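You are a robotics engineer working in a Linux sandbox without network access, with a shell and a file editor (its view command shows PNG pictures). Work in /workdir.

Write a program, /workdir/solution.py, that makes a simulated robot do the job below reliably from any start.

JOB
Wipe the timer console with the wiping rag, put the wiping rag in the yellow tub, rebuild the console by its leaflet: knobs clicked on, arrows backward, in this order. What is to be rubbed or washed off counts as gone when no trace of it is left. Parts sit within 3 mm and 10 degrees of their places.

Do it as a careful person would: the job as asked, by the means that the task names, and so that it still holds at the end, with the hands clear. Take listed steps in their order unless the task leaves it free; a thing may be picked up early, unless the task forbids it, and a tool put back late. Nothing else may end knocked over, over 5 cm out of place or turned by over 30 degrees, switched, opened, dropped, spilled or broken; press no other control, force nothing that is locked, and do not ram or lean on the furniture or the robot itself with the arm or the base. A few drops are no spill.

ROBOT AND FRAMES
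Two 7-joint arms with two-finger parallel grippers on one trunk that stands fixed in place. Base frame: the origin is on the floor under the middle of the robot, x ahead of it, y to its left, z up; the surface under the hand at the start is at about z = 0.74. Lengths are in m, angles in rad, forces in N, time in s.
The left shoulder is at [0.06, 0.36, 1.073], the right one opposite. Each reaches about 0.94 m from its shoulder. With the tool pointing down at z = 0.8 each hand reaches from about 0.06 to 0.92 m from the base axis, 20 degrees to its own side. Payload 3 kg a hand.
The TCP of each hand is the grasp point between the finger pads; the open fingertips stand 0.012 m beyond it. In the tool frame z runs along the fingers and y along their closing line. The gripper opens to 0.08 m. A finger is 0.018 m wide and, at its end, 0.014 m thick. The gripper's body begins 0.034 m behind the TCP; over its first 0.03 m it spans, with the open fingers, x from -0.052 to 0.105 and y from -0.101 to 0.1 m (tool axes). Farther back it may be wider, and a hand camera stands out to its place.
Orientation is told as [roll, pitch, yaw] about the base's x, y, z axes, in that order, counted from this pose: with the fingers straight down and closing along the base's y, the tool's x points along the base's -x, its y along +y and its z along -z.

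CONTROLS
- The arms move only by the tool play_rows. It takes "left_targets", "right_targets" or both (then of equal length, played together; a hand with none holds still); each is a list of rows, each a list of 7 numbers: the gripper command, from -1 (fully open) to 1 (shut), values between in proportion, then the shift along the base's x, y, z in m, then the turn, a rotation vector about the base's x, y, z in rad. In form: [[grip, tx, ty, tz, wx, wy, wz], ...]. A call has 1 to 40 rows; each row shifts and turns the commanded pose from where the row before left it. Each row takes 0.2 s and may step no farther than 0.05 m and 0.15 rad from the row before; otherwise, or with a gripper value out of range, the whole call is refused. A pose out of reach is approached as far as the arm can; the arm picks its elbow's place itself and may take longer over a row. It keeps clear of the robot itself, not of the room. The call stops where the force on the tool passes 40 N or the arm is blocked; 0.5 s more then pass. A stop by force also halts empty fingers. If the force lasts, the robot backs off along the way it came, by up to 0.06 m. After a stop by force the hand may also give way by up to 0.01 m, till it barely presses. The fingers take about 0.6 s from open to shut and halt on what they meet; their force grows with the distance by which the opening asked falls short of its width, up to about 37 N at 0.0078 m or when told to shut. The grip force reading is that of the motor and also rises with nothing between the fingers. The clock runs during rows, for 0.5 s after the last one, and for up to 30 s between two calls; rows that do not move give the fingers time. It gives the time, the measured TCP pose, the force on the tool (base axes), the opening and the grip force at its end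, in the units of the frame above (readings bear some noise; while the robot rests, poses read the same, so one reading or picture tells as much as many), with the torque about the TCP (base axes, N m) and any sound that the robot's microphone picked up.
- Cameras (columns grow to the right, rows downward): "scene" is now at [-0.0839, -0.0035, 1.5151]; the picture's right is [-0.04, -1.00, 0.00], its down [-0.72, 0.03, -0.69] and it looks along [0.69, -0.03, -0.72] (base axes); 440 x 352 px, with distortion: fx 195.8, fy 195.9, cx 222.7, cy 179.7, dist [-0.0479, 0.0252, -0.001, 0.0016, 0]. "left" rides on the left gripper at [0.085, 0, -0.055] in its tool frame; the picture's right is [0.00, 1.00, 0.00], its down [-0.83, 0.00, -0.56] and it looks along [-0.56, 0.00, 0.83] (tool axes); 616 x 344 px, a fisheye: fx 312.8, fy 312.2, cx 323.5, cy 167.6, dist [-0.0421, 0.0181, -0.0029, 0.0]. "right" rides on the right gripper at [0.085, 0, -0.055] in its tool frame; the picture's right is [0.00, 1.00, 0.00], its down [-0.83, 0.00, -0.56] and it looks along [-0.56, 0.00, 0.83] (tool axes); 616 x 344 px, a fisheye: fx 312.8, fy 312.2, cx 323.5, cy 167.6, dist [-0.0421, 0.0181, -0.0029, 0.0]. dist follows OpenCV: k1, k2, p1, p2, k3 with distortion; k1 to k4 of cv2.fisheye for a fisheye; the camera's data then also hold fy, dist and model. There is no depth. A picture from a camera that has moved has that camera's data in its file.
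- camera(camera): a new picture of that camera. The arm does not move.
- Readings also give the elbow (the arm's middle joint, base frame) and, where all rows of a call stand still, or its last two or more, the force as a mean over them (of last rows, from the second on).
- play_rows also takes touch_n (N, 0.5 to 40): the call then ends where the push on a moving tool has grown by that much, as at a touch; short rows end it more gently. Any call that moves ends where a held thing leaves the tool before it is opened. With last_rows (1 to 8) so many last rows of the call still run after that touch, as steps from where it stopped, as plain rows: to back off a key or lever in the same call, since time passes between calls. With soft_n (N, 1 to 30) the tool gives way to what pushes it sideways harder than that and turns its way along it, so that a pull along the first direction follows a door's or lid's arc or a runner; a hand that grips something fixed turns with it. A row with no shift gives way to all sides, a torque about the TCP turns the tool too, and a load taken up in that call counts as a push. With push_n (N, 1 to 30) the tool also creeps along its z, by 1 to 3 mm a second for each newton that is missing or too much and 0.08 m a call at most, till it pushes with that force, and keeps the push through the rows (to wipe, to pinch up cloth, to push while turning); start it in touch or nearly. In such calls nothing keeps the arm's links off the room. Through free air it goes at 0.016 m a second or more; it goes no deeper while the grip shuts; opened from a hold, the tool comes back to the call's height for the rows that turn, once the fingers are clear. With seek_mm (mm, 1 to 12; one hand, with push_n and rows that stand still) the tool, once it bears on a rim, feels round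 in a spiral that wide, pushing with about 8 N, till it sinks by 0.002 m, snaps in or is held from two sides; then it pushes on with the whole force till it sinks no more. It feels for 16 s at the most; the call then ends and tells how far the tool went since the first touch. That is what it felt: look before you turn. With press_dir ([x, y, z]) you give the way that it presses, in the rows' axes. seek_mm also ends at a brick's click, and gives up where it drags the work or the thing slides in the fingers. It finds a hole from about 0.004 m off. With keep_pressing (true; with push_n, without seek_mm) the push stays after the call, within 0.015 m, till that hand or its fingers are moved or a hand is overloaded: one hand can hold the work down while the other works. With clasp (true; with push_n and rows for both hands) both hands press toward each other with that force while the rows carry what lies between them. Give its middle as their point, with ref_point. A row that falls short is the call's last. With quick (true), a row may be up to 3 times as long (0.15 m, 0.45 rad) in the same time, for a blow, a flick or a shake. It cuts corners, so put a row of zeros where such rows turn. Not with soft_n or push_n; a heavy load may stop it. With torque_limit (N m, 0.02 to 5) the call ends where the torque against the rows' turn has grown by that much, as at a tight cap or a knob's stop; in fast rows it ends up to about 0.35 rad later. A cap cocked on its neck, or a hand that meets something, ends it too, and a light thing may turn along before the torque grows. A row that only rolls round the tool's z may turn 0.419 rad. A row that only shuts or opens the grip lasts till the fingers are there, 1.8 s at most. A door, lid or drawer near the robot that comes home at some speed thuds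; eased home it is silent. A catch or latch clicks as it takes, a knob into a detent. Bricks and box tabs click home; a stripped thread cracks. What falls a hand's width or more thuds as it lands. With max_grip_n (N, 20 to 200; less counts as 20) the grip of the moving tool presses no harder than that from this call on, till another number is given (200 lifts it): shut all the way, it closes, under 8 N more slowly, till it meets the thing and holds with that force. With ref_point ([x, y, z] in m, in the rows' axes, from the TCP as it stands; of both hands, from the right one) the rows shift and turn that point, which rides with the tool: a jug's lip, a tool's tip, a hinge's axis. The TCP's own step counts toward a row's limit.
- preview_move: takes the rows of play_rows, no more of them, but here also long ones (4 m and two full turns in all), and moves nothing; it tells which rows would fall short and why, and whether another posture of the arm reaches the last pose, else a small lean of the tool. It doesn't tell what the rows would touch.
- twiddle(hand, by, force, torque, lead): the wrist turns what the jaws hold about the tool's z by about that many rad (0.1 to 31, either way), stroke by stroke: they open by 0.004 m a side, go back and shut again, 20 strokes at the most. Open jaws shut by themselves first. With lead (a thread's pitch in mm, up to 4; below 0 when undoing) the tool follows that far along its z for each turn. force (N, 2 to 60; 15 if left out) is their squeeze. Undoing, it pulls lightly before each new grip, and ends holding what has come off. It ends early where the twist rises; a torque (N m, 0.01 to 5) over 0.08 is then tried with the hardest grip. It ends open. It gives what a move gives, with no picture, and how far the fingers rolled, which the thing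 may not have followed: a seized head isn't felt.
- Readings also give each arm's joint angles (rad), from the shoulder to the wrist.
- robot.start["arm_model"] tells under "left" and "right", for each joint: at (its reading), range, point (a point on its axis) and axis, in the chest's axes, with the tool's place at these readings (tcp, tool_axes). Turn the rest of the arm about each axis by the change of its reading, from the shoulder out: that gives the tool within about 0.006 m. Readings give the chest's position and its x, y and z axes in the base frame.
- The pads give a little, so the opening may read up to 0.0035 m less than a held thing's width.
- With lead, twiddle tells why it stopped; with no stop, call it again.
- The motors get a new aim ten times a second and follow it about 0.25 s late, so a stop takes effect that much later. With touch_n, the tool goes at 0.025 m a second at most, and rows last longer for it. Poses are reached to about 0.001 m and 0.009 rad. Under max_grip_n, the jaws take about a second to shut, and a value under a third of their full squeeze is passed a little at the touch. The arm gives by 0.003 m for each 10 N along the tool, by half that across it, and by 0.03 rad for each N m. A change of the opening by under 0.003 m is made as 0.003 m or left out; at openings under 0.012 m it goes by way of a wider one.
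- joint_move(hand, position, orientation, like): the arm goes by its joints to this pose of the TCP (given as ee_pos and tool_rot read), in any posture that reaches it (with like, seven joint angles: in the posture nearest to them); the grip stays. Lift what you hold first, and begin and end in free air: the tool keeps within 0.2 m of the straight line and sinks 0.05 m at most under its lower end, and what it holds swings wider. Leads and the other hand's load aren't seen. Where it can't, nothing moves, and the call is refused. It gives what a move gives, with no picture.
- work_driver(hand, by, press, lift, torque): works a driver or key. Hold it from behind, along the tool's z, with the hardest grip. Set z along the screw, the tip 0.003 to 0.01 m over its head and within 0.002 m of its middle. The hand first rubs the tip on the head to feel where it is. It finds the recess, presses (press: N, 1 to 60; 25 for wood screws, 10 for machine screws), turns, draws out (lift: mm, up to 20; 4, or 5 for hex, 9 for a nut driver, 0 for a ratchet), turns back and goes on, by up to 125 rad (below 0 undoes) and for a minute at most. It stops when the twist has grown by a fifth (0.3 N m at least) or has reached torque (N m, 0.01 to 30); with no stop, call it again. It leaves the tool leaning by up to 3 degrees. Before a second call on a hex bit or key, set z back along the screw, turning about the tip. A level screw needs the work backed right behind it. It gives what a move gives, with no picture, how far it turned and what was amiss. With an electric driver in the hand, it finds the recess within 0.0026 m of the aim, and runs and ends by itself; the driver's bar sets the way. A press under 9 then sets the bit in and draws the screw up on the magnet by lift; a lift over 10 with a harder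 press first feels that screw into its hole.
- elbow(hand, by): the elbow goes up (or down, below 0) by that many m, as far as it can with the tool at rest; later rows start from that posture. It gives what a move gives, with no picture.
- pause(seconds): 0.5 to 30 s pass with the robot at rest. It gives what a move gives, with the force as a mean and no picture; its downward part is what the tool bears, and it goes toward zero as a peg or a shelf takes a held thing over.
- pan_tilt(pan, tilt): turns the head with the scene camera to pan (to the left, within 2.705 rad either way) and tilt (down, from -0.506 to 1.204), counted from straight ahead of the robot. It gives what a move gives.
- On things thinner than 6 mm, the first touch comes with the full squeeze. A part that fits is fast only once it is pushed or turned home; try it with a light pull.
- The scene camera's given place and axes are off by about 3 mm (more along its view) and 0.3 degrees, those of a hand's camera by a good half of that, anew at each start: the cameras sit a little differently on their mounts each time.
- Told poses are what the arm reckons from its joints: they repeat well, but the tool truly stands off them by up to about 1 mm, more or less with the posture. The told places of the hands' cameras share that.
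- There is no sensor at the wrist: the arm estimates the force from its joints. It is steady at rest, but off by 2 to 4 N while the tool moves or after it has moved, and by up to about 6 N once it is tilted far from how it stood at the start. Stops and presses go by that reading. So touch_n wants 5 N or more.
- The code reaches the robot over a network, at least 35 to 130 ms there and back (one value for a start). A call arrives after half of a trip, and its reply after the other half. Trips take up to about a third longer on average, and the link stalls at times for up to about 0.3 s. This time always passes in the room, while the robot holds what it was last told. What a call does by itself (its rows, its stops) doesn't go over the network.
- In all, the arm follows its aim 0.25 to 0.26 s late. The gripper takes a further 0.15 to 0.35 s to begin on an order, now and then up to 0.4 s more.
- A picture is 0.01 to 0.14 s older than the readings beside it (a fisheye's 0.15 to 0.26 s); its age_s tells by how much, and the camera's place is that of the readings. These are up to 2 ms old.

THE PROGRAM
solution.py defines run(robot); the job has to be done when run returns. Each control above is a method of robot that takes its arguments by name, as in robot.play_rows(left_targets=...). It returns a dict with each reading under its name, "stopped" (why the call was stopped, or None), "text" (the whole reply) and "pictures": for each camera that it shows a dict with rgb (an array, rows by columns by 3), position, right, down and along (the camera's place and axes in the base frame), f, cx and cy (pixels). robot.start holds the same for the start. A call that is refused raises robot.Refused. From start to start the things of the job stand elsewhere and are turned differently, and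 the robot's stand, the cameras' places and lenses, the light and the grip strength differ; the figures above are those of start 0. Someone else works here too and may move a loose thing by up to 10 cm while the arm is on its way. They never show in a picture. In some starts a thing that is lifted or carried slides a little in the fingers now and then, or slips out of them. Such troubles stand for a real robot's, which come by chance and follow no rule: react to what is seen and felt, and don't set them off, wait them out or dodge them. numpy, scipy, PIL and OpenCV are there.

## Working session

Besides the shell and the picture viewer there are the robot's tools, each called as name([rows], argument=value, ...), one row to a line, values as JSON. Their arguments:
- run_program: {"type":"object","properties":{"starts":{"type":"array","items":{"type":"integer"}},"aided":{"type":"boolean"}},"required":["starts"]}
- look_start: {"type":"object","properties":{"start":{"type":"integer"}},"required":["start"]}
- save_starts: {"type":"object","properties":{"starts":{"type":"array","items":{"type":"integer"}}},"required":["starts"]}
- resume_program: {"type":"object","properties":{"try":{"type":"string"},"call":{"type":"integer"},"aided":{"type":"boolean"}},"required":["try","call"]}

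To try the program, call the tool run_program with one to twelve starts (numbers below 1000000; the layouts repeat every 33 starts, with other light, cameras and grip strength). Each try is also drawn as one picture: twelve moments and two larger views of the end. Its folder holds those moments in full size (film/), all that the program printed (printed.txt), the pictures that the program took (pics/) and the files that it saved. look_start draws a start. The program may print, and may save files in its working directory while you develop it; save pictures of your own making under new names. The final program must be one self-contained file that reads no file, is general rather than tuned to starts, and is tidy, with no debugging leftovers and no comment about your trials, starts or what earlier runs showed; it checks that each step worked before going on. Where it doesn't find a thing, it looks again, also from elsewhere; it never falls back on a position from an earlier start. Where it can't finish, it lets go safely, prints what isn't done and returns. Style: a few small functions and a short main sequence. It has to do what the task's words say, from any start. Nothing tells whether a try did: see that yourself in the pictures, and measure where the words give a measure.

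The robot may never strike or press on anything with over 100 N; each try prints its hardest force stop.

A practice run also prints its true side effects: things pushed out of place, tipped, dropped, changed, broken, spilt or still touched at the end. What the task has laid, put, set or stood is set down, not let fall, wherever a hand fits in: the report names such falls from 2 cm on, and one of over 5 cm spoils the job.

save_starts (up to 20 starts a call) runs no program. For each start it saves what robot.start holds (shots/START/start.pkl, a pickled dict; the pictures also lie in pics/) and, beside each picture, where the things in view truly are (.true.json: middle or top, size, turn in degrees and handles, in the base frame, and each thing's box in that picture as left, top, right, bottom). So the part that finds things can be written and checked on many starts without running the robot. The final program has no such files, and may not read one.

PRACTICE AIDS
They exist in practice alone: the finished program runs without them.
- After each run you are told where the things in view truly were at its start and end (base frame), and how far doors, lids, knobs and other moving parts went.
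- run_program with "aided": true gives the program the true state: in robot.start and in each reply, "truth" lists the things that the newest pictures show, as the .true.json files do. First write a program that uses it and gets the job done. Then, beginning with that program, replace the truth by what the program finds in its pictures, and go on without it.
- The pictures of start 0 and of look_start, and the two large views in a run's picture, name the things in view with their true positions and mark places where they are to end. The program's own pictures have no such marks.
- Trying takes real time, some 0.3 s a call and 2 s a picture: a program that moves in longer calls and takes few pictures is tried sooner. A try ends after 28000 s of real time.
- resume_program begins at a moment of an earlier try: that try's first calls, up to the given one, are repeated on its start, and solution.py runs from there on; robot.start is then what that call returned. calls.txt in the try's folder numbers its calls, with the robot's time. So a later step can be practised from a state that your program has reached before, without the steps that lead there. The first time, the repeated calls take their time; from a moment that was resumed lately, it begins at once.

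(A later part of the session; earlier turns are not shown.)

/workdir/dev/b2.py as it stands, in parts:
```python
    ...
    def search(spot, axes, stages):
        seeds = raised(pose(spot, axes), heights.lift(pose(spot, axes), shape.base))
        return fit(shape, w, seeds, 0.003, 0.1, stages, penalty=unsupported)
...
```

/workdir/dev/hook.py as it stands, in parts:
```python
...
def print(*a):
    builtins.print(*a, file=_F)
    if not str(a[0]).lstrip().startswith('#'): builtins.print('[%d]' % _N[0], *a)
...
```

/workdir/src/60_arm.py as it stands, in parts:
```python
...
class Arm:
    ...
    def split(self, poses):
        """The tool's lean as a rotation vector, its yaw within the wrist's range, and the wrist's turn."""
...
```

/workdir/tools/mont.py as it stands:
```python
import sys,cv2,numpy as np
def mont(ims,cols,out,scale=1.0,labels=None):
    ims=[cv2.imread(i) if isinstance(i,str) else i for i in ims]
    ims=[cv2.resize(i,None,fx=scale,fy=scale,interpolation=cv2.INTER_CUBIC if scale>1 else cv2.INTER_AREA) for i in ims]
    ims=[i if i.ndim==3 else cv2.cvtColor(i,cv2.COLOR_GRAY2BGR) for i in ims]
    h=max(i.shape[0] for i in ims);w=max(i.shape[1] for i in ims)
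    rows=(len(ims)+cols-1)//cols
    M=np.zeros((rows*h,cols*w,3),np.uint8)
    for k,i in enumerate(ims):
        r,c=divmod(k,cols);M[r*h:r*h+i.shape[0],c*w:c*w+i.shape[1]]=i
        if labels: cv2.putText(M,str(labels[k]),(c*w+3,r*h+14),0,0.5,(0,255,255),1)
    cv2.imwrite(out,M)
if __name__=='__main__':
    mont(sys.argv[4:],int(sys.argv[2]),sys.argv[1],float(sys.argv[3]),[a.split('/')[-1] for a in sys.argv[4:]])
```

```bash
cd /workdir && cat src/80_wipe.py src/85_parts.py src/90_run.py
```

```text
# ---------------------------------------------------------------- wiping

RAG_AXES = tool_choices(15, (-15, -8, 0, 8, 15), (-10, 0, 10))[:, None]


def rag_costs(scene, poses):
    """What speaks against poses for work with the rag: a lean, and little room round the hand's body."""
    body = hand_points(0.08)[1]
    room, rubbed = -scene.obstacles(clothes=False).lift(poses, body), np.maximum(scene.clothes.lift(poses, body), 0)
    return 2 * lean_of(poses) + 20 * rubbed + 20 * np.maximum(0.02 - room, 0) + unless(room > 0.003)


def ways_to_work(scene, arm, points):
    """For each way of leaning the tool, its pose at the first of the points, and the cost of reaching them all."""
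    poses = pose(np.reshape(points, (-1, 3)), RAG_AXES)
    return poses[:, 0], rag_costs(scene, poses).max(1) + 0.5 * arm.strain(poses).max(1)


def can_work(scene, arm, points):
    return ways_to_work(scene, arm, points)[1].min() < np.inf


def hover_with_rag(bench, arm, points, above):
    """Bring the hand over the first of the points, turned so that it reaches them all. Gives its pose there."""
    poses, costs = ways_to_work(bench.scene, arm, points)
    goal = poses[bench.choose(poses, costs, above, [arm])[1]]
    bench.go(arm, raised(goal, above))
    return goal


def rag_grasps(scene):
    """Tool poses over the rag, and their costs. The best are deep within it and have nothing rigid between the jaws."""
    if scene.rag is None:
        raise Failed("the rag is not to be seen")
    depth = blur(depth_within(scene.rag), 8)
    spots = Heights.XY[::5, ::5][depth[::5, ::5] > 0.4 * depth.max()]
    poses, heights = pose(at_height(spots, TABLE), RAG_AXES).reshape(-1, 4, 4), scene.obstacles(clothes=False)
    sweep = lattice((-0.012, 0.012), np.linspace(-0.056, 0.056, 20), [0.012])
    poses = raised(poses, np.maximum(heights.lift(poses, sweep), heights.lift(poses, hand_points(0.08)[1]) + 0.005))
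    gap = poses[:, 2, 3] - scene.heights().at(poses[:, :3, 3])
    return poses, rag_costs(scene, poses) + 100 * (depth.max() - depth[Heights.cells(poses[:, :3, 3])]) + 60 * gap


def pick_rag(bench, points):
    """Take the rag by its middle, if may be with an arm that can work at the points. Gives that arm."""
    scene, before = bench.scene, None
    unfit = np.array([[3 * (not can_work(scene, arm, points))] for arm in bench.arms])
    for _ in range(5):
        poses, costs = rag_grasps(scene)
        arm, index = bench.choose(poses, costs + unfit, 0.12)
        goal = poses[index]
        bench.go(arm, raised(goal, 0.12))
        if before is not None and np.linalg.norm((goal - before)[:2, 3]) < 0.025:
            break
        before, scene.rag = goal, find_rag([arm.look()], scene.heights())
    arm.glide(raised(goal, 0.045), 0.02)
    if arm.lower(goal, 6) > 0.03:
        raise Failed("something is in the way over the rag")
    arm.grip("rag", np.eye(4), 0.0015, 0.05)
    return arm


def shed_rag(arm):
    """Rise from the rag. A fold of it can stay hooked over a finger; that is twisted and shaken off."""
    low = arm.pose
    twisted = [low @ pose([0, 0, 0], yawed(by)) for by in (1.2, -1.2)]
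    for number in range(6):
        arm.glide(raised(low, 0.1), 0.02)
        if not rag_clings(arm.look()):
            return
        arm.glide(low, 0.02)
        if number % 2:
            arm.follow([raised(low, 0.1), low] * 3 + [low], quick=True)
        else:
            for goal in twisted:
                if arm.strain(goal) < 1:
                    arm.glide(goal)
            arm.glide(low)


def lay_rag(bench, arm, point):
    goal = hover_with_rag(bench, arm, point, 0.17)
    arm.glide(raised(goal, 0.04), 0.015)
    arm.lower(goal, 6)
    arm.release()
    shed_rag(arm)
    bench.scene.rag = np.linalg.norm(Heights.XY - point[:2], axis=-1) < 0.05


def hold_rag(bench, points):
    """The arm that has the rag and can work at the points. The arms pass the rag on by way of the table."""
    for _ in range(3):
        arm = next((arm for arm in bench.arms if arm.holds), None) or pick_rag(bench, points)
        if can_work(bench.scene, arm, points):
            return arm
        lay_rag(bench, arm, bench.scene.free_place() + 0.025 * UP)
    raise Failed("no arm gets the rag there")


def strokes():
    """The corners of a path to and fro over the console's open end, lengthwise and then across it."""
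    first, last, half = OPEN_END
    along = np.stack(np.meshgrid([first + 0.003, last], np.linspace(-0.9 * half, 0.9 * half, 6)), -1)
    across = np.stack(np.meshgrid(np.linspace(first + 0.006, last - 0.006, 7), [half, -half], indexing="ij"), -1)
    for lanes in (along, across):
        lanes[1::2] = lanes[1::2, ::-1].copy()
    return at_height(np.r_[along.reshape(-1, 2), across.reshape(-1, 2)], 0.016)


def rub(bench, arm, corners):
    """Rub the rag along the corners. Tells whether it got to their end; it may run up against one of its folds."""
    goal = hover_with_rag(bench, arm, np.r_[[corners.mean(0)], corners], 0.17)
    arm.glide(raised(goal, 0.03), 0.015)
    if not 0.001 < arm.lower(raised(goal, -0.012), 6) < 0.035:
        raise Failed("the rag does not bear on the console")
    ends = [arm.pose, *pose(corners + arm.pose[:3, 3] - goal[:3, 3], goal[:3, :3])]
    path = [p for number, (a, b) in enumerate(zip(ends, ends[1:])) for p in arm.line(a, b, 0.012 if number > 1 else 0.007)]
    stopped = arm.follow([arm.pose] * 4 + path, push_n=6, press_dir=[0, 0, -1])
    arm.check_hold()
    return not stopped


def is_clean(bench, middle):
    """Glare can pass for dust, so a patch counts as dusty only if it looks so from three sides."""
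    views, dust = [], True
    while len(views) < 3 and np.any(dust):
        views.append(bench.inspect(middle, 0.2, views))
        bench.scene.sight_console(views[-1])
        dust &= find_dust(views[-1], bench.scene.console)
    bench.scene.tub = newest(find_tub(views), bench.scene.tub)
    return not dust.any()


def wipe(bench):
    """Wipe the console till the other hand's camera sees no dust on it."""
    for _ in range(4):
        corners = place(bench.scene.console, strokes())
        arm, middle = hold_rag(bench, corners), corners.mean(0)
        if rub(bench, arm, corners):
            bench.go(arm, pose([0.62, middle[1] + 0.38 * arm.side, 1.05], DOWN))
            if is_clean(bench, middle):
                return
    raise Failed("dust is left on the console")


def stow(bench):
    """Lay the rag in the tub, and see that all of it is inside."""
    scene = bench.scene
    arm = hold_rag(bench, at_height(scene.tub[:2, 3], TABLE + 0.038))
    hover_with_rag(bench, arm, at_height(scene.tub[:2, 3], TABLE + 0.038), 0.2)
    scene.sight_tub(arm.look())
    lay_rag(bench, arm, at_height(scene.tub[:2, 3], TABLE + 0.038))
    bench.survey()
    if scene.rag is None or (scene.rag & ~scene.over_tub(0.005)).sum() > 0.03 * scene.rag.sum():
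        raise Failed("the rag is not all in the tub")


# ---------------------------------------------------------------- dials and knobs

# Ways to take a part: its axis that the jaws close along (None: anywhere across its disc), its width there,
# the jaws' opening, how far they may have to twist it, and the tool's angles to its axis, from and to.
KNOB_GRIPS = [(0, 0.0112, 0.026, 0.12, 0, 1.75), (0, 0.0112, 0.044, 0.55, 0, 1.75),
              (1, 0.030, 0.046, 0.14, 0, 1.75), (None, 0.032, 0.048, 0, 1.6, 3.2)]
DIAL_GRIPS = [(None, 0.054, 0.066, 0, 0, 3.2), (None, 0.054, 0.076, 0, 0, 3.2)]
HOVER = 0.05


def grasps(scene, kind, part, grip):
    """Tool poses round a part, its poses in the hand once the jaws have squared it, and the cost of each."""
    axis, width, opening, twist, least, most = grip
    axes = yawed(np.arctan2(part[1, axis or 0], part[0, axis or 0])) @ tool_choices(7.5, (-25, -18, -10, 0, 10, 20, 30, 40, 45), range(-20, 21, 10))
    own = np.swapaxes(axes, 1, 2) @ part[:3, :3]
    line = [0, 1, 0] - own[:, 1:2, 2] * own[:, :, 2] if axis is None else own[:, :, axis] * np.copysign(1, own[:, 1:2, axis])
    line /= np.linalg.norm(line, axis=1, keepdims=True) + 1e-9
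    squared = between(line, np.array([0, 1, 0])) @ own
    sine, _, cosine = (squared[:, :, 2] * [1, 1, -1]).T
    depth = (0.012 * abs(cosine) + 0.009 * abs(sine) - 0.003) * (np.sign(cosine) if axis is None else 1)
    held = pose(-depth[:, None] * squared[:, :, 2], squared)
    tools = pose(part[:3, 3] - np.einsum("kij,kj->ki", axes, held[:, :3, 3]), axes)

    heights, (fingers, body) = scene.obstacles(part[:3, 3], clothes=False), hand_points(opening)
    rise = np.maximum.reduce([heights.lift(tools, fingers) + 0.001, heights.lift(tools, body) + 0.005, 0 * depth])
    tools, held[:, :3, 3] = raised(tools, rise), held[:, :3, 3] - rise[:, None] * axes[:, 2]
    slant, skew = np.arctan2(sine, cosine), angle(line, np.array([0, 1, 0]))
    allowed = (least <= abs(slant)) & (abs(slant) <= most) & (abs(line[:, 2]) < 0.3) & (rise < 0.007)
    costs = (0.8 * lean_of(tools) + 0.8 * skew + 2 * abs(line[:, 2]) + 200 * rise + 0.002 / (opening - width)
             + 0.4 * (axis == 1) + 20 * np.maximum(scene.clothes.lift(tools, np.r_[fingers, body]), 0)
             + 20 * np.maximum(heights.lift(tools, body) + 0.015, 0)
             + 2 * abs(slant - np.clip(slant, -0.45, 0.85)) + 3 * abs(slant - np.clip(slant, -1.3, 1.7)))
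    return tools, held, costs + unless(allowed & (axis is None or abs(line[:, 0]) < twist))


def seating_effort(arm, held, seat):
    """How hard it is for the arm to seat parts that it holds like this; above 1 it had better not."""
    tools = seat @ np.linalg.inv(held)
    return np.maximum.reduce([lean_of(tools) / 0.3, arm.strain(tools), arm.strain(raised(tools, HOVER))])


def find(bench, kind):
    """The pose of a loose part of that kind."""
    spots = bench.scene.spots[kind]
    while spots:
        part = bench.scene.locate(kind, bench.inspect(spots[0], 0.17), spots[0])
        if part is not None:
            return part
        spots.pop(0)
    raise Failed(f"no loose {NAMES[kind]} is to be seen")


def hover_over(bench, kind, part, seat):
    """Bring a hand over the part, turned for the best grasp. Gives the arm, the grasp, the part's pose in it, the grip."""
    grips = KNOB_GRIPS if kind == "knob" else DIAL_GRIPS
    bench.scene.note(kind, part[:3, 3])
    tools, held, costs = (np.concatenate(column) for column in zip(*(grasps(bench.scene, kind, part, grip) for grip in grips)))
    efforts = np.array([seating_effort(arm, held, seat) for arm in bench.arms])
    arm, index = bench.choose(tools, costs + np.where(efforts < 0.75, 0.5 * efforts, 0.9), HOVER)
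    bench.go(arm, raised(tools[index], HOVER))
    return arm, tools[index], held[index], grips[index * len(grips) // len(tools)]


def pick(bench, kind, seat):
    """Take a part, once a look from just above shows it where it was. Gives the arm that holds it."""
    part = find(bench, kind)
    for _ in range(5):
        before, arm = part, hover_over(bench, kind, part, seat)[0]
        part = bench.scene.locate(kind, arm.look(), before[:3, 3], before)
        if part is None:
            part = find(bench, kind)
        if np.linalg.norm((part - before)[:3, 3]) < 0.007:
            break
    else:
        raise Failed(f"the {NAMES[kind]} does not stay in its place")
    arm, tool, held, (_, width, opening, *_) = hover_over(bench, kind, part, seat)
    arm.jaws(opening)
    arm.glide(raised(tool, 0.03), 0.02)
    if arm.lower(tool) > 0.003:
        raise Failed(f"a finger met something at the {NAMES[kind]}")
    arm.grip(kind, held, width - 0.004, width + 0.003)
    bench.scene.spots[kind].pop(0)
    return arm


def set_down(bench, arm):
    """Stand the held part where there is room, as upright as may be. On the console the hand can lean farther."""
    scene, kind, heights = bench.scene, arm.holds, bench.scene.obstacles()
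    places = np.r_[[scene.free_place()], place(scene.console, [(-0.17, y, 0) for y in (-0.02, 0.02)])]
    axes = tool_choices(15, range(-60, 81, 5))
    tools = pose(places[:, None] - axes @ arm.held[:3, 3], axes).reshape(-1, 4, 4)
    tools = raised(tools, heights.lift(tools, place(arm.held, SHAPES[kind].body)))
    fingers, body = hand_points(arm.width + 0.014)
    tilt, high = angle(tools[:, :3, :3] @ arm.held[:3, 2], UP), np.arange(len(tools)) >= len(axes)
    clear = (heights.lift(tools, fingers) < 0.003) & (heights.lift(tools, body) < -0.006)
    costs = 2 * tilt + 0.2 * lean_of(tools) + 0.8 * high + unless(clear & (~high | (tilt < 0.7)))
    goal = tools[bench.choose(tools, costs, HOVER, [arm])[1]]
    bench.go(arm, raised(goal, HOVER))
    arm.glide(raised(goal, 0.015), 0.02)
    arm.lower(raised(goal, -0.006), 6)
    spot = (arm.pose @ arm.held)[:3, 3]
    arm.release()
    scene.spots[kind].insert(0, spot)


def aim(bench, arm, boss):
    """Hold the part over its seat and measure both in one picture. Gives the tool's pose for the seated part, or None."""
    scene, kind = bench.scene, arm.holds
    for _ in range(4):
        if seating_effort(arm, arm.held, scene.seat(kind, boss)) > 1:
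            return None
        bench.go(arm, raised(scene.seat(kind, boss) @ np.linalg.inv(arm.held), 0.06))
        view = arm.look()
        scene.sight_console(view)
        arm.held = in_hand(kind, view, arm.held)
        goal = scene.seat(kind, boss) @ np.linalg.inv(arm.held)
        if arm.distance(raised(goal, 0.06)) < 0.012:
            return goal
    return None


def push_home(arm, force):
    """Push slowly till the push has grown by that force."""
    arm.glide(raised(arm.pose, -0.02), 0.001, touch_n=force)


def push_on(arm, goal):
    """Lower the held part onto its boss or shaft, feeling for it if need be, and push a knob home. Tells whether it is on."""
    snaps = arm.snaps
    arm.glide(raised(goal, 0.022), 0.02)
    arm.lower(raised(goal, -0.004), 7)
    for least, options in ((0.003, {}), (0.006, {"seek_mm": 4})):
        if arm.pose[2, 3] > goal[2, 3] + least and arm.snaps == snaps:
            arm.stay(8, push_n=9, press_dir=[0, 0, -1], **options)
    arm.check_hold()
    is_down = arm.pose[2, 3] < goal[2, 3] + 0.0045
    if arm.holds != "knob":
        return is_down
    for force in (20, 32):
        if is_down and arm.snaps == snaps:
            push_home(arm, force)
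    if is_down and arm.snaps == snaps and arm.is_fast():
        push_home(arm, 32)
        return True
    return arm.snaps > snaps


def is_seated(scene, kind, boss, view):
    """Whether the picture shows the part within 3 mm and 10 degrees of its place."""
    scene.sight_console(view)
    seat = scene.seat(kind, boss)
    seeds = seat @ pose([0, 0, 0], yawed(np.arange(0, 2 * np.pi, np.pi / 18)))
    found, score = fit(SHAPES[kind], view, seeds, (0.001, 0.001, 0), (0, 0, 0.05), ((3, 4, 4), (2, 2, 5), (1.2, 1, 12)))
    error = np.linalg.inv(seat) @ found
    return (score > 0.04 and np.linalg.norm(error[:3, 3]) < 0.003
            and abs(np.arctan2(error[1, 0], error[0, 0])) < np.radians(10))


def put_on(bench, arm, boss):
    """Seat the held part and let go of it. Tells whether that came about."""
    for _ in range(3):
        goal = aim(bench, arm, boss)
        if goal is None:
            break
        if push_on(arm, goal):
            arm.release()
            return True
        arm.glide(raised(arm.pose, 0.02), 0.005)
    return False


def fetch_and_seat(bench, kind, boss):
    """A part that cannot go on as it was taken is stood down and taken anew. Gives the arm that seated it."""
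    scene = bench.scene
    scene.spots[kind].sort(key=lambda spot: np.linalg.norm((spot - scene.seat(kind, boss)[:3, 3])[:2]) > 0.03)
    for _ in range(6):
        arm = pick(bench, kind, scene.seat(kind, boss))
        if put_on(bench, arm, boss):
            return arm
        set_down(bench, arm)
    raise Failed(f"the {NAMES[kind]} does not go on")


def mount(bench, kind, boss):
    """Put a dial or a knob in its place, and see that it sits right."""
    scene, views = bench.scene, []
    mounted = scene.knobs if kind == "knob" else scene.dials
    if boss not in mounted:
        views.append(fetch_and_seat(bench, kind, boss).look())
        mounted.append(boss)
    while not (views and is_seated(scene, kind, boss, views[-1])):
        if len(views) < 3:
            views.append(bench.inspect(scene.seat(kind, boss)[:3, 3], 0.16, views))
        elif kind == "knob":        # once clicked on it does not turn, and pulling it off would lift the console
            bench.amiss.append(f"the knob on the {boss} dial is on, but does not sit right")
            return
        else:
            mounted.remove(boss)
            raise Failed(f"the {NAMES[kind]} does not sit right")


# ---------------------------------------------------------------- the job

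def let_go(bench):
    """Put down whatever the hands hold, and open them."""
    for arm in bench.arms:
        try:
            arm.check_hold()
            if arm.holds == "rag":
                lay_rag(bench, arm, bench.scene.free_place() + 0.025 * UP)
            elif arm.holds:
                set_down(bench, arm)
        except Failed:
            if arm.width > 0.001:
                arm.lower(pose([*arm.pose[:2, 3], TABLE], arm.pose[:3, :3]))
        if arm.opening < 0.08:
            arm.release()


def attempt(bench, step, *arguments):
    """Do a step; after a mishap look over the table and begin it anew. Tells whether it is done."""
    for number in range(8):
        try:
            if number:
                bench.survey()
            step(bench, *arguments)
            return True
        except Failed as trouble:
            print(f"{step.__name__}: {trouble}")
            let_go(bench)
    return False


def run(robot):
    bench = Bench(robot)
    steps = {"looking over the table": (Bench.survey,), "wiping the console": (wipe,), "the rag in the tub": (stow,),
             **{f"the {boss} dial": (mount, boss, boss) for boss in BOSSES},
             **{f"the knob on the {boss} dial": (mount, "knob", boss) for boss in BOSSES}}
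    left = list(steps)
    while left and attempt(bench, *steps[left[0]]):
        left.pop(0)
    for arm in bench.arms:
        attempt(bench, Bench.park, arm)
    print("Not done: " + "; ".join(bench.amiss + left) if bench.amiss or left else "Done.")
```

```bash
cd /workdir && cat dev/ed.py && cat dev/hook.py && cat dev/show.py && cat dev/lg.sh && dev/lg.sh 026_start126 68 104 200
```

```text
def edit(p,*pairs):
    p='/workdir/'+p; s=open(p).read()
    for a,b in pairs:
        assert a in s,(p,a)
        s=s.replace(a,b)
    open(p,'w').write(s)


# ======================= development hook (not part of the final program)
import pickle, time, builtins
_F = open('log.txt', 'w', buffering=1)
def print(*a):
    builtins.print(*a, file=_F)
    if not str(a[0]).lstrip().startswith('#'): builtins.print('[%d]' % _N[0], *a)
_T, _LOG, _N = {}, [], [0]
_SC = []
def _truth(name, near):
    c = [t for t in _T.get('now', []) if t['name'] == name and 'centre' in t]
    return min(c, key=lambda t: np.linalg.norm(np.array(t['centre']) - near[:3])) if c else None
def _yaw(P): return np.degrees(np.arctan2(P[1, 0], P[0, 0]))
def _cmp(kind, P):
    if P is None: return 'None'
    o = '%s yaw %.0f tilt %.0f' % (np.round(P[:3, 3], 3).tolist(), _yaw(P), np.degrees(angle(P[:3, 2], UP)))
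    t = _truth({'knob': 'timer knob', 'console': 'timer console'}.get(kind, kind + ' dial'), P[:3, 3])
    if t:
        e = P[:3, 3] - t['centre'] - (np.array([0, 0, .007]) if kind == 'console' else 0)
        o += ' | err %s yaw %.0f truetilt %s' % (np.round(e * 1000, 1).tolist(), (_yaw(P) - t['yaw'] + 180) % 360 - 180, t['tilt'])
    return o
class _Robot:
    def __init__(s, r): s.r, s.start, s.Refused = r, r.start, r.Refused
    def __getattr__(s, name):
        def call(**k):
            out = getattr(s.r, name)(**k); _N[0] += 1
            if name == 'camera': _T['now'] = out.get('truth') or []; _T['pic'] = out['pictures'][k['camera']]
            if name == 'preview_move' and 'every row is in reach' not in out['text']: print(' #%d preview:' % _N[0], out['text'][:260].replace('\n', ' '))
            if name == 'play_rows':
                h = 'left' if 'left_targets' in k else 'right'
                extra = [l[:150] for l in out['text'].split('\n') if not l.startswith(('left', 'right', 'chest', 'head', 't:', 'stopped', 'stops so far'))]
                opts = {a: b for a, b in k.items() if 'targets' not in a and a != 'press_dir'}
                if opts or out['stopped'] or extra:
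                    print(' #%d t%.0f' % (_N[0], out['t']), h[0], opts, out[h + '_ee_pos'], 'F', out[h + '_force'], 'w', out[h + '_grip_width'], (out['stopped'] or '').split('): ')[-1].replace('the force on the tool changed by as much as was asked', 'TOUCH').split('; the comm')[0][:130], *extra)
                _T['elbow'] = min(_T.get('elbow', 9), out[h + '_elbow'][2])
            return out
        return call
def _wrap(owner, name, show):
    f = owner[name] if isinstance(owner, dict) else getattr(owner, name)
    def g(*a, **k):
        n = len(_SC); r = f(*a, **k); show(r, _SC[n:], *a, **k); return r
    g.__name__ = name
    owner.__setitem__(name, g) if isinstance(owner, dict) else setattr(owner, name, g)
def _tool(P):
    A = P[:3, :3] @ DOWN; y, r, p = Rotation.from_matrix(A).as_euler('ZXY', degrees=True)
    return '%s yaw %.0f pitch %.0f roll %.0f' % (np.round(P[:3, 3], 4).tolist(), y, p, r)
_G = globals()
_wrap(_G, 'fit', lambda r, s, *a, **k: _SC.append(round(float(r[1]), 3)))
_wrap(Arm, 'look', lambda r, s, arm: _LOG.append(dict(n=_N[0], hand=arm.name, pic=_T['pic'], truth=_T['now'], tool=arm.pose, opening=arm.width, holds=arm.holds, held=arm.held)))
_wrap(Scene, 'locate', lambda r, s, S, kind, v, near, before=None: (print('#%d locate' % _N[0], kind, s, _cmp(kind, r)), _LOG[-1].update(locate=(kind, near, r), before=before, scene=(S.console, list(S.dials), list(S.knobs)))))
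_wrap(Scene, 'sight_console', lambda r, s, S, v: (print('#%d console' % _N[0], s, _cmp('console', S.console)), _LOG[-1].update(console=S.console, dials=list(S.dials), knobs=list(S.knobs))))
_wrap(Scene, 'survey', lambda r, s, S, v: (print('#%d survey' % _N[0], r, _cmp('console', S.console), {k: [np.round(p[:2], 2).tolist() for p in q] for k, q in S.spots.items()}), _LOG[-1].update(survey=(list(S.dials), list(S.knobs)))))
_wrap(_G, 'in_hand', lambda r, s, kind, v, held: _LOG[-1].update(inhand=r) or print('#%d in_hand' % _N[0], kind, s, 'moved', np.round((r - held)[:3, 3] * 1000, 1).tolist(), _cmp(kind, v.tool @ r)))
_wrap(_G, 'is_seated', lambda r, s, S, kind, boss, v: _LOG[-1].update(seated=(kind, boss)) or print('#%d seated' % _N[0], kind, boss, r, s, _cmp(kind, S.seat(kind, boss))))
_wrap(Arm, 'grip', lambda r, s, arm, kind, held, *a: print('#%d GRIP' % _N[0], arm.name, kind, _tool(arm.pose), 'w', arm.width, 'slant %.0f' % np.degrees(np.arctan2(held[0, 2], -held[2, 2]))))
_wrap(_G, 'set_down', lambda r, s, b, arm: print('#%d SET DOWN' % _N[0], _tool(arm.pose), 'tilt %.0f' % np.degrees(angle((arm.pose @ arm.held)[:3, 2], UP))))
_wrap(_G, 'aim', lambda r, s, b, arm, boss: print('#%d aim' % _N[0], boss, None if r is None else _tool(r)))
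_wrap(_G, 'find_dust', lambda r, s, *a: (print('#%d dusty' % _N[0], r.sum()), _LOG[-1].update(dust=r)))
_wrap(_G, 'find_tub', lambda r, s, v: print('#%d tub' % _N[0], s, None if r is None else np.round(r[:2, 3], 3)))
_wrap(Scene, 'sight_tub', lambda r, s, S, v: print('#%d sight_tub' % _N[0], s, np.round(S.tub[:2, 3], 3), [t['centre'] for t in _T['now'] if t['name'] == 'yellow tub']))
_wrap(_G, 'rag_clings', lambda r, s, v: print('#%d clings' % _N[0], r, [(t.get('centre'), t.get('top_z')) for t in _T['now'] if t['name'] == 'wiping rag']))
_run = run
def _main(robot): _run(robot)
def run(robot):
    try: _main(_Robot(robot))
    finally:
        print('calls', _N[0], 'pictures', len(_LOG), 'lowest elbow', _T.get('elbow'), 'cpu %.0f' % time.process_time())
        pickle.dump(_LOG, open('log.pkl', 'wb'))
# usage: show.py RUNPAT n1 n2 ... : pictures with the fitted models
from lib import *
ims=[];lab=[]
for L in logs(sys.argv[1]):
    for v in L:
        if str(v['n']) not in sys.argv[2:]: continue
        w=V(v); sh=[];ps=[]
        if 'console' in v: sh.append(console_shape(v['dials'])); ps.append(v['console'])
        if v.get('locate') and v['locate'][2] is not None: sh.append(SHAPES[v['locate'][0]]); ps.append(v['locate'][2])
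        if v['holds'] in SHAPES: sh.append(SHAPES[v['holds']]); ps.append(v['tool']@v.get('inhand',v['held']))
        ims.append(draw(w,sh,ps,None,2)); lab.append(f"{v['run']} #{v['n']}")
c=2 if len(ims)<=6 else 3
mont(ims,c,'/workdir/v/p.png',1.3/c,lab)
#!/bin/sh
# compact log: lg.sh RUN FROM TO
sed 's/the right tool went since the first touch//; s/the left tool went since the first touch//; s/it sank and bears again, or is held from two sides/SANK/; s/(the readings are from after the stop)//' /workdir/runs/$1/log.txt | awk -v a=${2:-0} -v b=${3:-9999} '{n=$1; sub("#","",n); if (n+0>=a && n+0<=b || $1!~/^#/) print}' | cut -c1-${4:-200}
#70 locate red [0.182, 0.182] [0.823, -0.23, 0.756] yaw 172 tilt 0 | err [1.0, -0.2, 0.5] yaw 1 truetilt 0
 #74 t148 r {'touch_n': 8} [0.8231, -0.2303, 0.7653] F [-1.0, -0.3, 1.7] w 0.0759 
#75 GRIP right red [0.8231, -0.2303, 0.7654] yaw 22 pitch -0 roll 0 w 0.0529 slant 0
#77 console [0.174] [0.692, -0.205, 0.792] yaw -89 tilt 0 | err [1.5, -4.8, 0.0] yaw 1 truetilt 0
#77 in_hand red [0.133] moved [6.1, -0.3, -8.7] [0.7, -0.331, 0.865] yaw -91 tilt 2 | err [2.9, -4.9, 9.1] yaw -0 truetilt 1
#79 console [0.178] [0.692, -0.204, 0.792] yaw -90 tilt 0 | err [1.9, -4.4, 0.0] yaw 0 truetilt 0
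#79 in_hand red [0.13] moved [-0.7, 0.3, 0.7] [0.698, -0.33, 0.855] yaw -90 tilt 0 | err [2.5, -3.9, 7.4] yaw -1 truetilt 2
#79 aim red [0.6953, -0.3248, 0.7976] yaw 122 pitch -1 roll 1
 #81 t159 r {'touch_n': 7} [0.6963, -0.3242, 0.8058] F [0.5, 2.0, 2.3] w 0.0529 TOUCH
 #82 t161 r {'push_n': 9} [0.696, -0.3241, 0.8056] F [0.6, 1.5, 7.8] w 0.0529 
 #83 t168 r {'push_n': 9, 'seek_mm': 4} [0.6945, -0.3257, 0.805] F [0.7, 2.4, 3.0] w 0.0529 SANK : [-0.0016, -0.0016, -0.0006]
#86 console [0.186] [0.692, -0.205, 0.792] yaw -90 tilt 0 | err [2.9, -5.0, 0.0] yaw 0 truetilt 0
#86 in_hand red [0.128] moved [-0.2, -0.4, 0.0] [0.698, -0.33, 0.857] yaw -89 tilt 1 | err [2.5, -3.8, 7.9] yaw 0 truetilt 1
#86 aim red [0.6952, -0.3258, 0.7977] yaw 121 pitch -2 roll 1
 #88 t174 r {'touch_n': 7} [0.6959, -0.3253, 0.805] F [-1.2, 1.7, 3.2] w 0.0529 TOUCH
 #89 t176 r {'push_n': 9} [0.6954, -0.3252, 0.8047] F [-1.5, 1.9, 11.2] w 0.0529 
 #90 t192 r {'push_n': 9, 'seek_mm': 4} [0.6938, -0.3217, 0.8044] F [1.6, 2.4, 9.9] w 0.0529  : [-0.0015, 0.0036, -0.0006]
#93 console [0.179] [0.691, -0.202, 0.792] yaw -90 tilt 0 | err [2.1, -4.3, 0.0] yaw -0 truetilt 0
#93 in_hand red [0.129] moved [-0.3, 0.2, 0.1] [0.697, -0.33, 0.857] yaw -90 tilt 0 | err [2.3, -3.8, 7.2] yaw 0 truetilt 2
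#93 aim red [0.6943, -0.3232, 0.7977] yaw 121 pitch -2 roll 1
 #95 t199 r {'touch_n': 7} [0.6952, -0.3231, 0.8051] F [-0.7, 1.2, 1.9] w 0.0529 TOUCH
 #96 t201 r {'push_n': 9} [0.6951, -0.323, 0.8046] F [-1.1, 0.5, 8.7] w 0.0529 
 #97 t206 r {'push_n': 9, 'seek_mm': 4} [0.6932, -0.3244, 0.8044] F [-0.5, 1.1, 1.5] w 0.0529 SANK : [-0.002, -0.0014, 0.0]
 #102 t214 r {'touch_n': 6} [0.4622, -0.0948, 0.754] F [-0.2, -1.2, 2.4] w 0.0529 the force on the tool passed its limit at 49 N 
Done.
calls 255 pictures 49 lowest elbow 1.0631 cpu 35
```

```bash
cd /workdir/dev && python3 show.py 026_start126 70 77 79 93 && cd .. && dev/lg.sh 026_start126 102 125 200
```

```text
 #102 t214 r {'touch_n': 6} [0.4622, -0.0948, 0.754] F [-0.2, -1.2, 2.4] w 0.0529 the force on the tool passed its limit at 49 N 
#105 SET DOWN [0.4623, -0.0951, 0.8042] yaw 90 pitch -15 roll -0 tilt 13
#108 locate red [0.208] [0.462, -0.092, 0.745] yaw -121 tilt 0 | err [0.1, 1.7, 0.5] yaw 1 truetilt 0
#111 locate red [0.177, 0.177] [0.463, -0.093, 0.745] yaw -121 tilt 0 | err [0.7, 1.3, 0.5] yaw 1 truetilt 0
 #115 t229 r {'touch_n': 8} [0.4624, -0.0923, 0.7536] F [0.5, 0.6, 0.1] w 0.0759 
#116 GRIP right red [0.4627, -0.0921, 0.7535] yaw 81 pitch 0 roll -0 w 0.0525 slant 0
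#118 console [0.171] [0.687, -0.202, 0.792] yaw -90 tilt 0 | err [-0.6, -3.1, 0.0] yaw 0 truetilt 0
#118 in_hand red [0.124] moved [0.5, -0.1, 0.4] [0.697, -0.328, 0.856] yaw -90 tilt 1 | err [-0.2, 0.8, -0.6] yaw 1 truetilt 0
#118 aim red [0.6934, -0.3266, 0.8059] yaw 113 pitch -0 roll 1
 #120 t236 r {'touch_n': 7} [0.6946, -0.3264, 0.8141] F [1.7, -0.2, 0.7] w 0.0525 TOUCH
 #121 t239 r {'push_n': 9} [0.6949, -0.3257, 0.8115] F [-0.3, 1.6, 8.3] w 0.0525 
#124 console [0.178] [0.688, -0.198, 0.792] yaw -90 tilt 0 | err [0.1, 1.1, 0.0] yaw -0 truetilt 0
#124 in_hand red [0.144] moved [0.3, 0.2, -0.4] [0.694, -0.327, 0.857] yaw -89 tilt 14 | err [0.1, 0.6, 0.1] yaw 0 truetilt 15
Done.
calls 255 pictures 49 lowest elbow 1.0631 cpu 35
```

View /workdir/v/p.png

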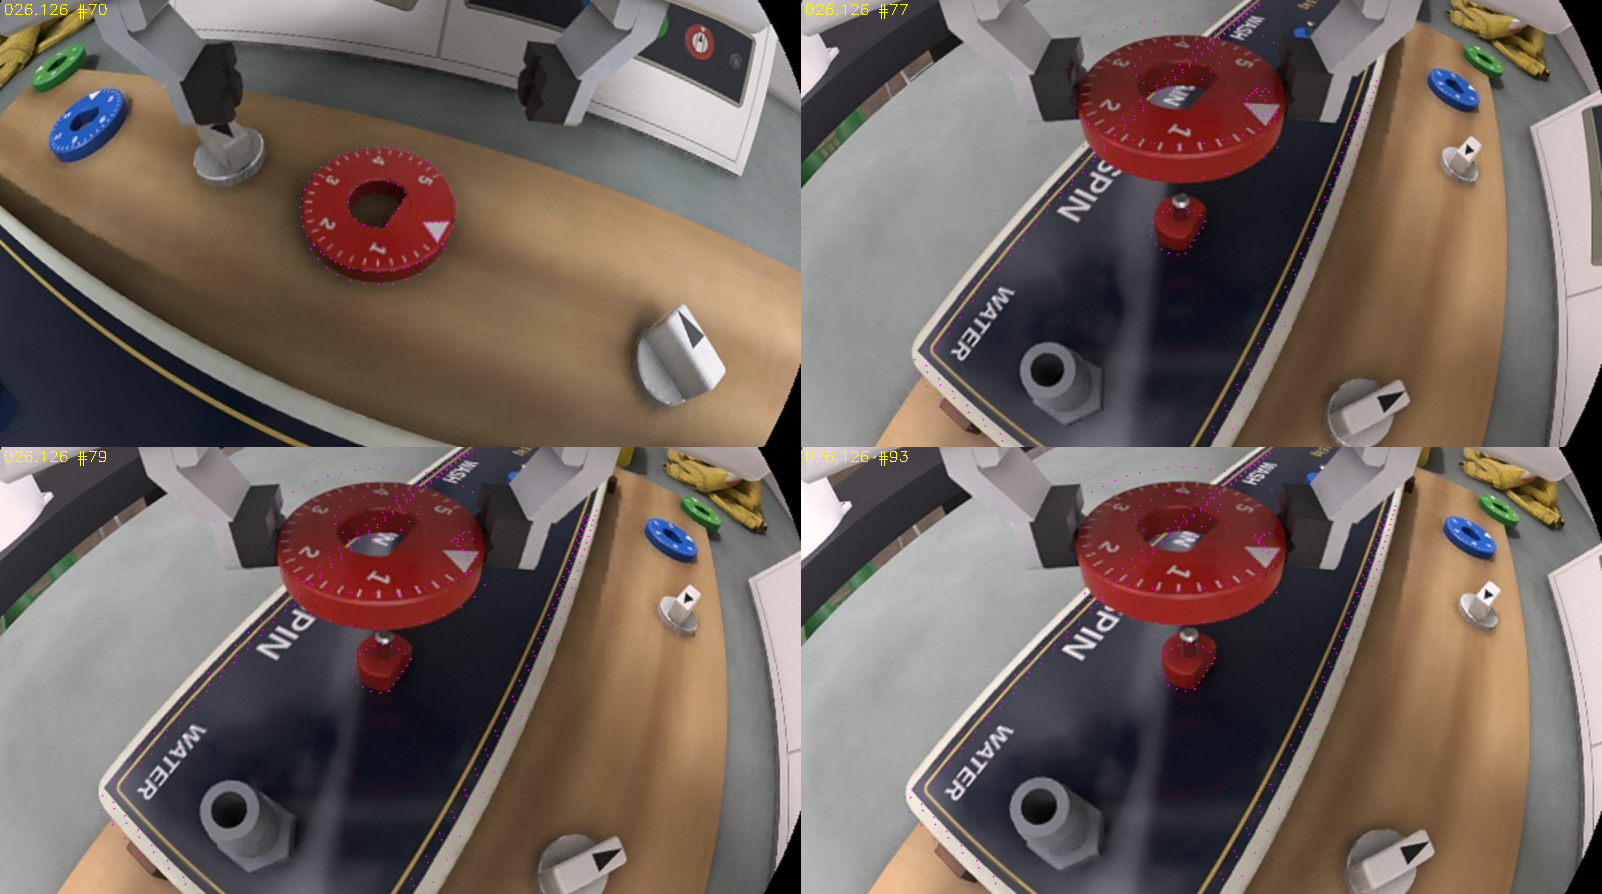

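```bash
cd /workdir && cat dev/lib.py && ls dev runs | head -120 && nproc && grep -h " console \[" runs/02[36]_*/log.txt | python3 -c "
import sys,re,numpy as np
E=[]
for l in sys.stdin:
    m=re.search(r'err \[(.*?)\]',l)
    if m: E.append([float(x) for x in m.group(1).split(',')])
E=np.array(E); print(len(E), E.mean(0), E.std(0)); r=np.hypot(E[:,0],E[:,1]); print(np.percentile(r,[50,75,90,95,99,100]))
"
```

```text
import sys,glob,pickle,time,types
sys.path.insert(0,'/workdir/tools')
from mont import mont
src=''.join(open(f).read() for f in sorted(glob.glob('/workdir/src/*.py')))
exec(compile(src,'solution','exec'),globals())
def dataset(pat='012_*'):
    for d in sorted(glob.glob('/workdir/runs/'+pat)):
        D=pickle.load(open(d+'/views.pkl','rb')); D['name']=d.split('start')[-1]
        for v in D['views']: v['view']=View(v['pic'],v['tool'],v['opening'])
        yield D
def draw(view,shape,P,half=None,zoom=3,centre=None):
    im=cv2.resize(np.uint8(np.clip(view.image[:,:,::-1]*255,0,255)),None,fx=zoom,fy=zoom,interpolation=cv2.INTER_CUBIC)
    for sh,p in (zip(shape,P) if isinstance(shape,list) else [(shape,P)]):
        w=sh.visible(view,p[None])[0]; uv=view.project(place(p,sh.points))
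        for q,k in zip(uv,w):
            if k>0.2*w.max()/2: cv2.circle(im,(int((q[0]+.5)*zoom),int((q[1]+.5)*zoom)),1,(255,0,255),-1)
    if half:
        c=((view.project(p[:3,3] if centre is None else centre)+.5)*zoom).astype(int); h=half*zoom
        im=np.pad(im,((h,h),(h,h),(0,0))); c=np.clip(c,0,[616*zoom,344*zoom]); im=im[c[1]:c[1]+2*h,c[0]:c[0]+2*h]
    return im[::-1,::-1].copy()
def yaw_of(P): return np.degrees(np.arctan2(P[1,0],P[0,0]))
def tilt_of(P): return np.degrees(angle(P[:3,2],UP))

_fit=fit; SCORES=[]
def fit(*a,**k):
    r=_fit(*a,**k); SCORES.append(round(float(r[1]),3)); return r
def tool_of(pic):
    A=np.stack([pic[k] for k in ('right','down','along')],1); M=np.array([[0,1,0],[-.829,0,-.559],[-.559,0,.829]]).T
    R=Rotation.from_matrix(A@M.T).as_matrix(); return pose(np.array(pic['position'])-R@[.085,0,-.055],R)
def logs(pat):
    for d in sorted(glob.glob('/workdir/runs/'+pat)):
        try: L=pickle.load(open(d+'/log.pkl','rb'))
        except FileNotFoundError: continue
        for v in L: v['run']=d.split('/')[-1].replace('_start','.')
        yield L
def V(v): return View(v['pic'],v['tool'],v['opening'])
dev:
b1.py
b2.py
b3.py
b4.py
b5.py
b5m.py
b6.py
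b7.py
base.py
dust.py
e2.py
e3.py
e4.py
e5.py
e6.py
e7.py
ed.py
hook.py
kc.pkl
kp.pkl
lg.sh
lib.py
parts_only.py
sc.pkl
show.py
sum.py
t1.py
t10.py
t2.py
t3.py
t4.py
t5.py
t6.py
t7.py
t8.py
t9.py
t_order.py
t_pivot.py
t_redo.py
t_snag.py

runs:
002_start1
004_start0
005_start0
006_start0
007_start0
008_start0
009_start0
010_start0
011_start33
012_start38
012_start39
012_start50
012_start54
012_start58
012_start62
012_start64
012_start66
013_start44
014_start44
015_start33
015_start50
015_start62
015_start65
016_start83
016_start87
016_start91
016_start99
017_start100
017_start101
017_start102
017_start103
017_start106
017_start107
017_start108
017_start109
018_start106
019_start106
020_start106
021_start107
022_start100
023_start104
023_start105
023_start106
023_start107
023_start110
023_start111
023_start112
023_start113
023_start128
023_start131
024_start128
025_start128
026_start114
026_start115
026_start117
026_start118
026_start119
026_start121
026_start122
026_start123
026_start125
026_start126
026_start129
026_start130
2
304 [ 0.12401316 -0.29638158  0.        ] [1.33440641 1.51336808 0.        ]
[1.68962205 2.21359436 2.9494017  3.57901065 5.02285911 5.78013841]
```

```bash
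cd /workdir/dev && for f in b5.py b6.py b7.py e6.py e7.py; do echo "== $f"; cat $f; done | cut -c1-260
```

```text
== b5.py
from lib import *
cases=pickle.load(open('kc.pkl','rb'))
def scene_of(c):
    S=Scene(); S.console,S.tub,S.dials,S.knobs=c['console'],c['tub'],c['dials'],c['knobs']; S.fixed.z=np.float32(c['fixed']); S.clothes.z=np.float32(c['clothes']); return S
PAL=[]
def is_pale(view,points): PAL.append(round(float(np.percentile(sample(view.layers["white"], view.project(points)), 25)),2)); return _p(view,points)
IM=[];LB=[]
part=int(sys.argv[1]); prev=None; E={}
for i,c in enumerate(cases):
    v=c['v']; near=v['locate'][1]
    if (v['run']=='015.33')!=part or v['run']=='015.33' and 260<v['n']<330: continue
    if len(sys.argv)>2 and str(v['n']) not in sys.argv[2:]: continue
    w=V(v); SCORES.clear(); PAL.clear(); t0=time.time()
    hover=w.tool[2,3]<0.83 and prev is not None and np.linalg.norm(prev[:3,3]-near)<0.012
    P=scene_of(c).locate('knob',w,near,prev if hover else None); dt=time.time()-t0
    A=[t for t in v['truth'] if t['name']=='timer knob' and 'centre' in t]
    T=[t for t in A if np.linalg.norm(t['centre']-near)<0.03 and t['centre'][2]<0.81]
    if P is None:
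        if T or PAL: print(v['run'],v['n'],'MISSED' if T else 'rejected',SCORES,PAL)
        continue
    t=min(A,key=lambda t:np.linalg.norm(t['centre']-P[:3,3])); e=(P[:3,3]-t['centre'])*1000; prev=P
    dy=(yaw_of(P)-t['yaw']+180)%360-180
    if t['tilt']>60: dy=(dy+90)%180-90
    E.setdefault('lying' if t['tilt']>60 else 'other',[]).append([*e,tilt_of(P)-t['tilt'],dy,max(SCORES)*100,PAL[-1] if PAL else 1,dt])
    if np.linalg.norm(e)>3.5 or abs(tilt_of(P)-t['tilt'])>8 or abs(dy)>10: print(v['run'],v['n'],'hover' if hover else '',np.round(e,1),'tilt %.0f/%s yaw %.0f'%(tilt_of(P),t['tilt'],dy),SCORES,PAL); IM.append(draw(w,[SHAPES['knob']],[P],60,3)); LB.append(f"{v[
pickle.dump((IM,LB),open(f'/tmp/im{part}.pkl','wb'))
np.set_printoptions(suppress=True,linewidth=150)
for k,e in E.items(): e=np.array(e); print(k,len(e),'med',np.round(np.median(e,0),1),'min',np.round(e.min(0),2))
== b6.py
from lib import *
np.set_printoptions(suppress=True,linewidth=150); E=[]
for D in dataset():
    S=Scene(); ok=S.survey([v['view'] for v in D['views'] if v['tag']=='survey'])
    ks=[t['centre'] for t in D['truth'] if t['name']=='timer knob']
    print(D['name'],ok,'knob ranks',[min([i for i,s in enumerate(S.spots['knob']) if np.linalg.norm(s[:2]-k[:2])<0.02]+[9]) for k in ks],len(S.spots['knob']))
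    for v in D['views']:
        if v['tag']=='survey' or not('dial' in v['tag'][0] or 'knob' in v['tag'][0]): continue
        kind='knob' if 'knob' in v['tag'][0] else v['tag'][0].split()[0]; near=np.array(v['tag'][1])+[.005,-.004,0]
        SCORES.clear(); P=S.locate(kind,v['view'],near)
        if P is None: print('  MISSED',kind,SCORES); continue
        t=min([t for t in v['truth'] if t['name']==v['tag'][0]],key=lambda t:np.linalg.norm(t['centre']-P[:3,3])); e=(P[:3,3]-t['centre'])*1000
        dy=(yaw_of(P)-t['yaw']+180)%360-180
        if t['tilt']>60: dy=(dy+90)%180-90
        E.append([*e,tilt_of(P)-t['tilt'],dy])
        if np.linalg.norm(e)>3.5 or abs(tilt_of(P)-t['tilt'])>5 or abs(dy)>6: print('  ',kind,np.round(e,1),'tilt %.0f/%s yaw %.0f'%(tilt_of(P),t['tilt'],dy),SCORES)
print(len(E),np.round(np.mean(E,0),1),np.round(np.std(E,0),1))
== b7.py
from lib import *
np.set_printoptions(suppress=True,linewidth=150)
E={'knob':[],'dial':[]}
for L in logs(sys.argv[1]):
    for v in L:
        if v['holds']=='rag':
            t=[t for t in v['truth'] if t['name']=='yellow tub'][0]; w=V(v); o=[]
            for d in [(0,0),(.03,0),(0,.05),(-.07,.03),(.07,-.07),(0,-.1),(-.1,0),(.1,0),(0,.1)]:
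                S=Scene(); S.tub=pose([t['centre'][0]+d[0],t['centre'][1]+d[1],.795],yawed(np.radians(t['yaw']))); S.sight_tub(w)
                o.append((SCORES[-1],int(np.linalg.norm(S.tub[:2,3]-t['centre'][:2])*1000)))
            print(v['run'],o)
        if 'inhand' in v:
            w=V(v); S=Scene(); S.dials=v['dials']; S.console=v['console'].copy(); S.console[2,3]=FACE; S.sight_console(w); C=S.console
            k=v['holds']; h=w.tool@in_hand(k,w,v['held']); R=w.tool[:3,:3].T
            t=min([t for t in v['truth'] if t['name']==('timer knob' if k=='knob' else k+' dial')],key=lambda t:np.linalg.norm(t['centre']-h[:3,3]))
            c=[t for t in v['truth'] if t['name']=='timer console'][0]; ce=C[:3,3]-c['centre']-[0,0,.007]
            E['knob' if k=='knob' else 'dial'].append([*(R@(h[:3,3]-t['centre']-ce)*1000),(yaw_of(h)-t['yaw']+180)%360-180,tilt_of(h)-t['tilt'],SCORES[-1]*100])
for k,e in E.items():
    e=np.array(e); print(k,len(e),'mean',np.round(e.mean(0),1),'sd',np.round(e.std(0),1),'max',np.round(abs(e).max(0),1),'minq',e[:,5].min().round(1))
== e6.py

def run(robot):
    B=Bot(robot); B.show=lambda *a:None
    out={'views':[],'truth':robot.start.get('truth')}
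    def look(h):
        r=robot.camera(camera=h); out['views'].append((h,r['pictures'][h],r.get('truth')))
    R=rot(0,0.25,0)
    for h,p in [('left',(0.48,0.35,1.12)),('left',(0.68,0.22,1.12))]:
        B.move(h,p,R,step=0.048); look(h)
    B.move('left',(0.40,0.60,1.08),rot(0,0,0),step=0.048)
    for h,p in [('right',(0.48,-0.2,1.12)),('right',(0.67,-0.15,1.12)),('right',(0.69,-0.45,1.12))]:
        B.move(h,p,R,step=0.048); look(h); print(B.last['right_ee_pos'],B.last['stopped'])
    pickle.dump(out,open('survey.pkl','wb'))
    for rows in ([[-1,0.0,0,-0.2,0,0,0]],[[-1,0.4,0,-0.2,0,0,0]],[[-1,0.0,0,-0.2,0,0,-2.8]],[[-1,0.0,0,-0.2,0,0,3.4]]):
        r=robot.preview_move(right_targets=rows); print({k:v for k,v in r.items() if k not in('pictures','truth')})
== e7.py

import pickle
def run(robot):
    arms={h:Arm(robot,h) for h in ('left','right')}
    out=[]; T={}
    def note(tr):
        for t in tr or []:
            if 'centre' in t: T[(t['name'],tuple(np.round(np.array(t['centre'][:2])*25))) if 'knob' in t['name'] else (t['name'],)]=t
    note(robot.start['truth'])
    def look(a,tag):
        r=robot.camera(camera=a.name); note(r.get('truth'))
        out.append(dict(hand=a.name,pic=r['pictures'][a.name],truth=r.get('truth'),tool=a.pose,opening=a.width,tag=tag))
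    H=Heights()
    def go(a,g):
        o=arms['left' if a.name=='right' else 'right']
        s=a.follow(a.route(g,H))
        e=np.linalg.norm(a.pose[:3,3]-g[:3,3]); ea=Rotation.from_matrix(a.pose[:3,:3]@g[:3,:3].T).magnitude()
        if s or e>0.002 or ea>0.02: print('off',a.name,s,round(e,4),round(ea,3),a.strain(g))
    L,R=arms['left'],arms['right']
    for a,p in [(L,(0.50,0.32)),(L,(0.68,0.2)),(L,None),(R,(0.48,-0.2)),(R,(0.67,-0.15)),(R,(0.69,-0.45))]:
        if p is None: go(a,a.rest); continue
        go(a,pose([*p,1.12],tool_axes(0,0.25))); look(a,'survey')
    for t in T.values():
        if t['name'] in('timer console','yellow tub','console parts board'):
            F=pose([*t['centre'][:2],t['foot_top_z'][1]],yawed(np.radians(t['yaw']))); H.add_block(place(F,at_height(rectangle(t['size'][0]/2,t['size'][1]/2),0)))
        if 'shirt' in t['name']: H.add(np.linalg.norm(H.XY-t['centre'][:2],axis=-1)<0.1,t['top_z'])
        if 'leaflet' in t['name']:
            F=pose([*t['centre'][:2],0],yawed(np.radians(t['yaw']))); q=(H.XY-t['centre'][:2])@F[:2,:2]
            H.add((abs(q[...,0])<0.22)&(abs(q[...,1])<0.11),0.875+q[...,1]/np.tan(np.radians(36)))
    ax=tool_axes(*np.radians(lattice(range(0,360,15),range(-30,36,10),range(-30,31,10))).T)
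    along=np.array([-0.56,0,0.83]); cam=np.array([0.085,0,-0.055]); last=R
    parts=sorted([t for t in T.values() if 'dial' in t['name'] or 'knob' in t['name']],key=lambda t:t['centre'][1])
    for t in parts:
        for dist,wv in ((0.17,1.0),(0.14,0.15)):
            if wv<1 and 'knob' not in t['name']: continue
            P=pose(np.array(t['centre'])-ax@(cam+dist*along),ax)
            lift=H.lift(P,np.concatenate(hand_points(0.08)))
            base=wv*angle(ax@along,-UP)+0.5*angle(ax[:,:,2],-UP)+np.where(lift>-0.02,np.inf,0)
            cs=[(base+0.2*a.strain(P)+0.1*abs(a.split(P)[1]-a.split(a.pose)[1])+(0.15 if a is not last else 0),a) for a in (L,R)]
            c,a=min(cs,key=lambda c:c[0].min())
            if not np.isfinite(c.min()): print('no view',t['name']); continue
            if a is not last: go(last,last.rest); last=a
            go(a,P[c.argmin()]); look(a,(t['name'],t['centre']))
    pickle.dump(dict(views=out,truth=list(T.values())),open('views.pkl','wb'))
```

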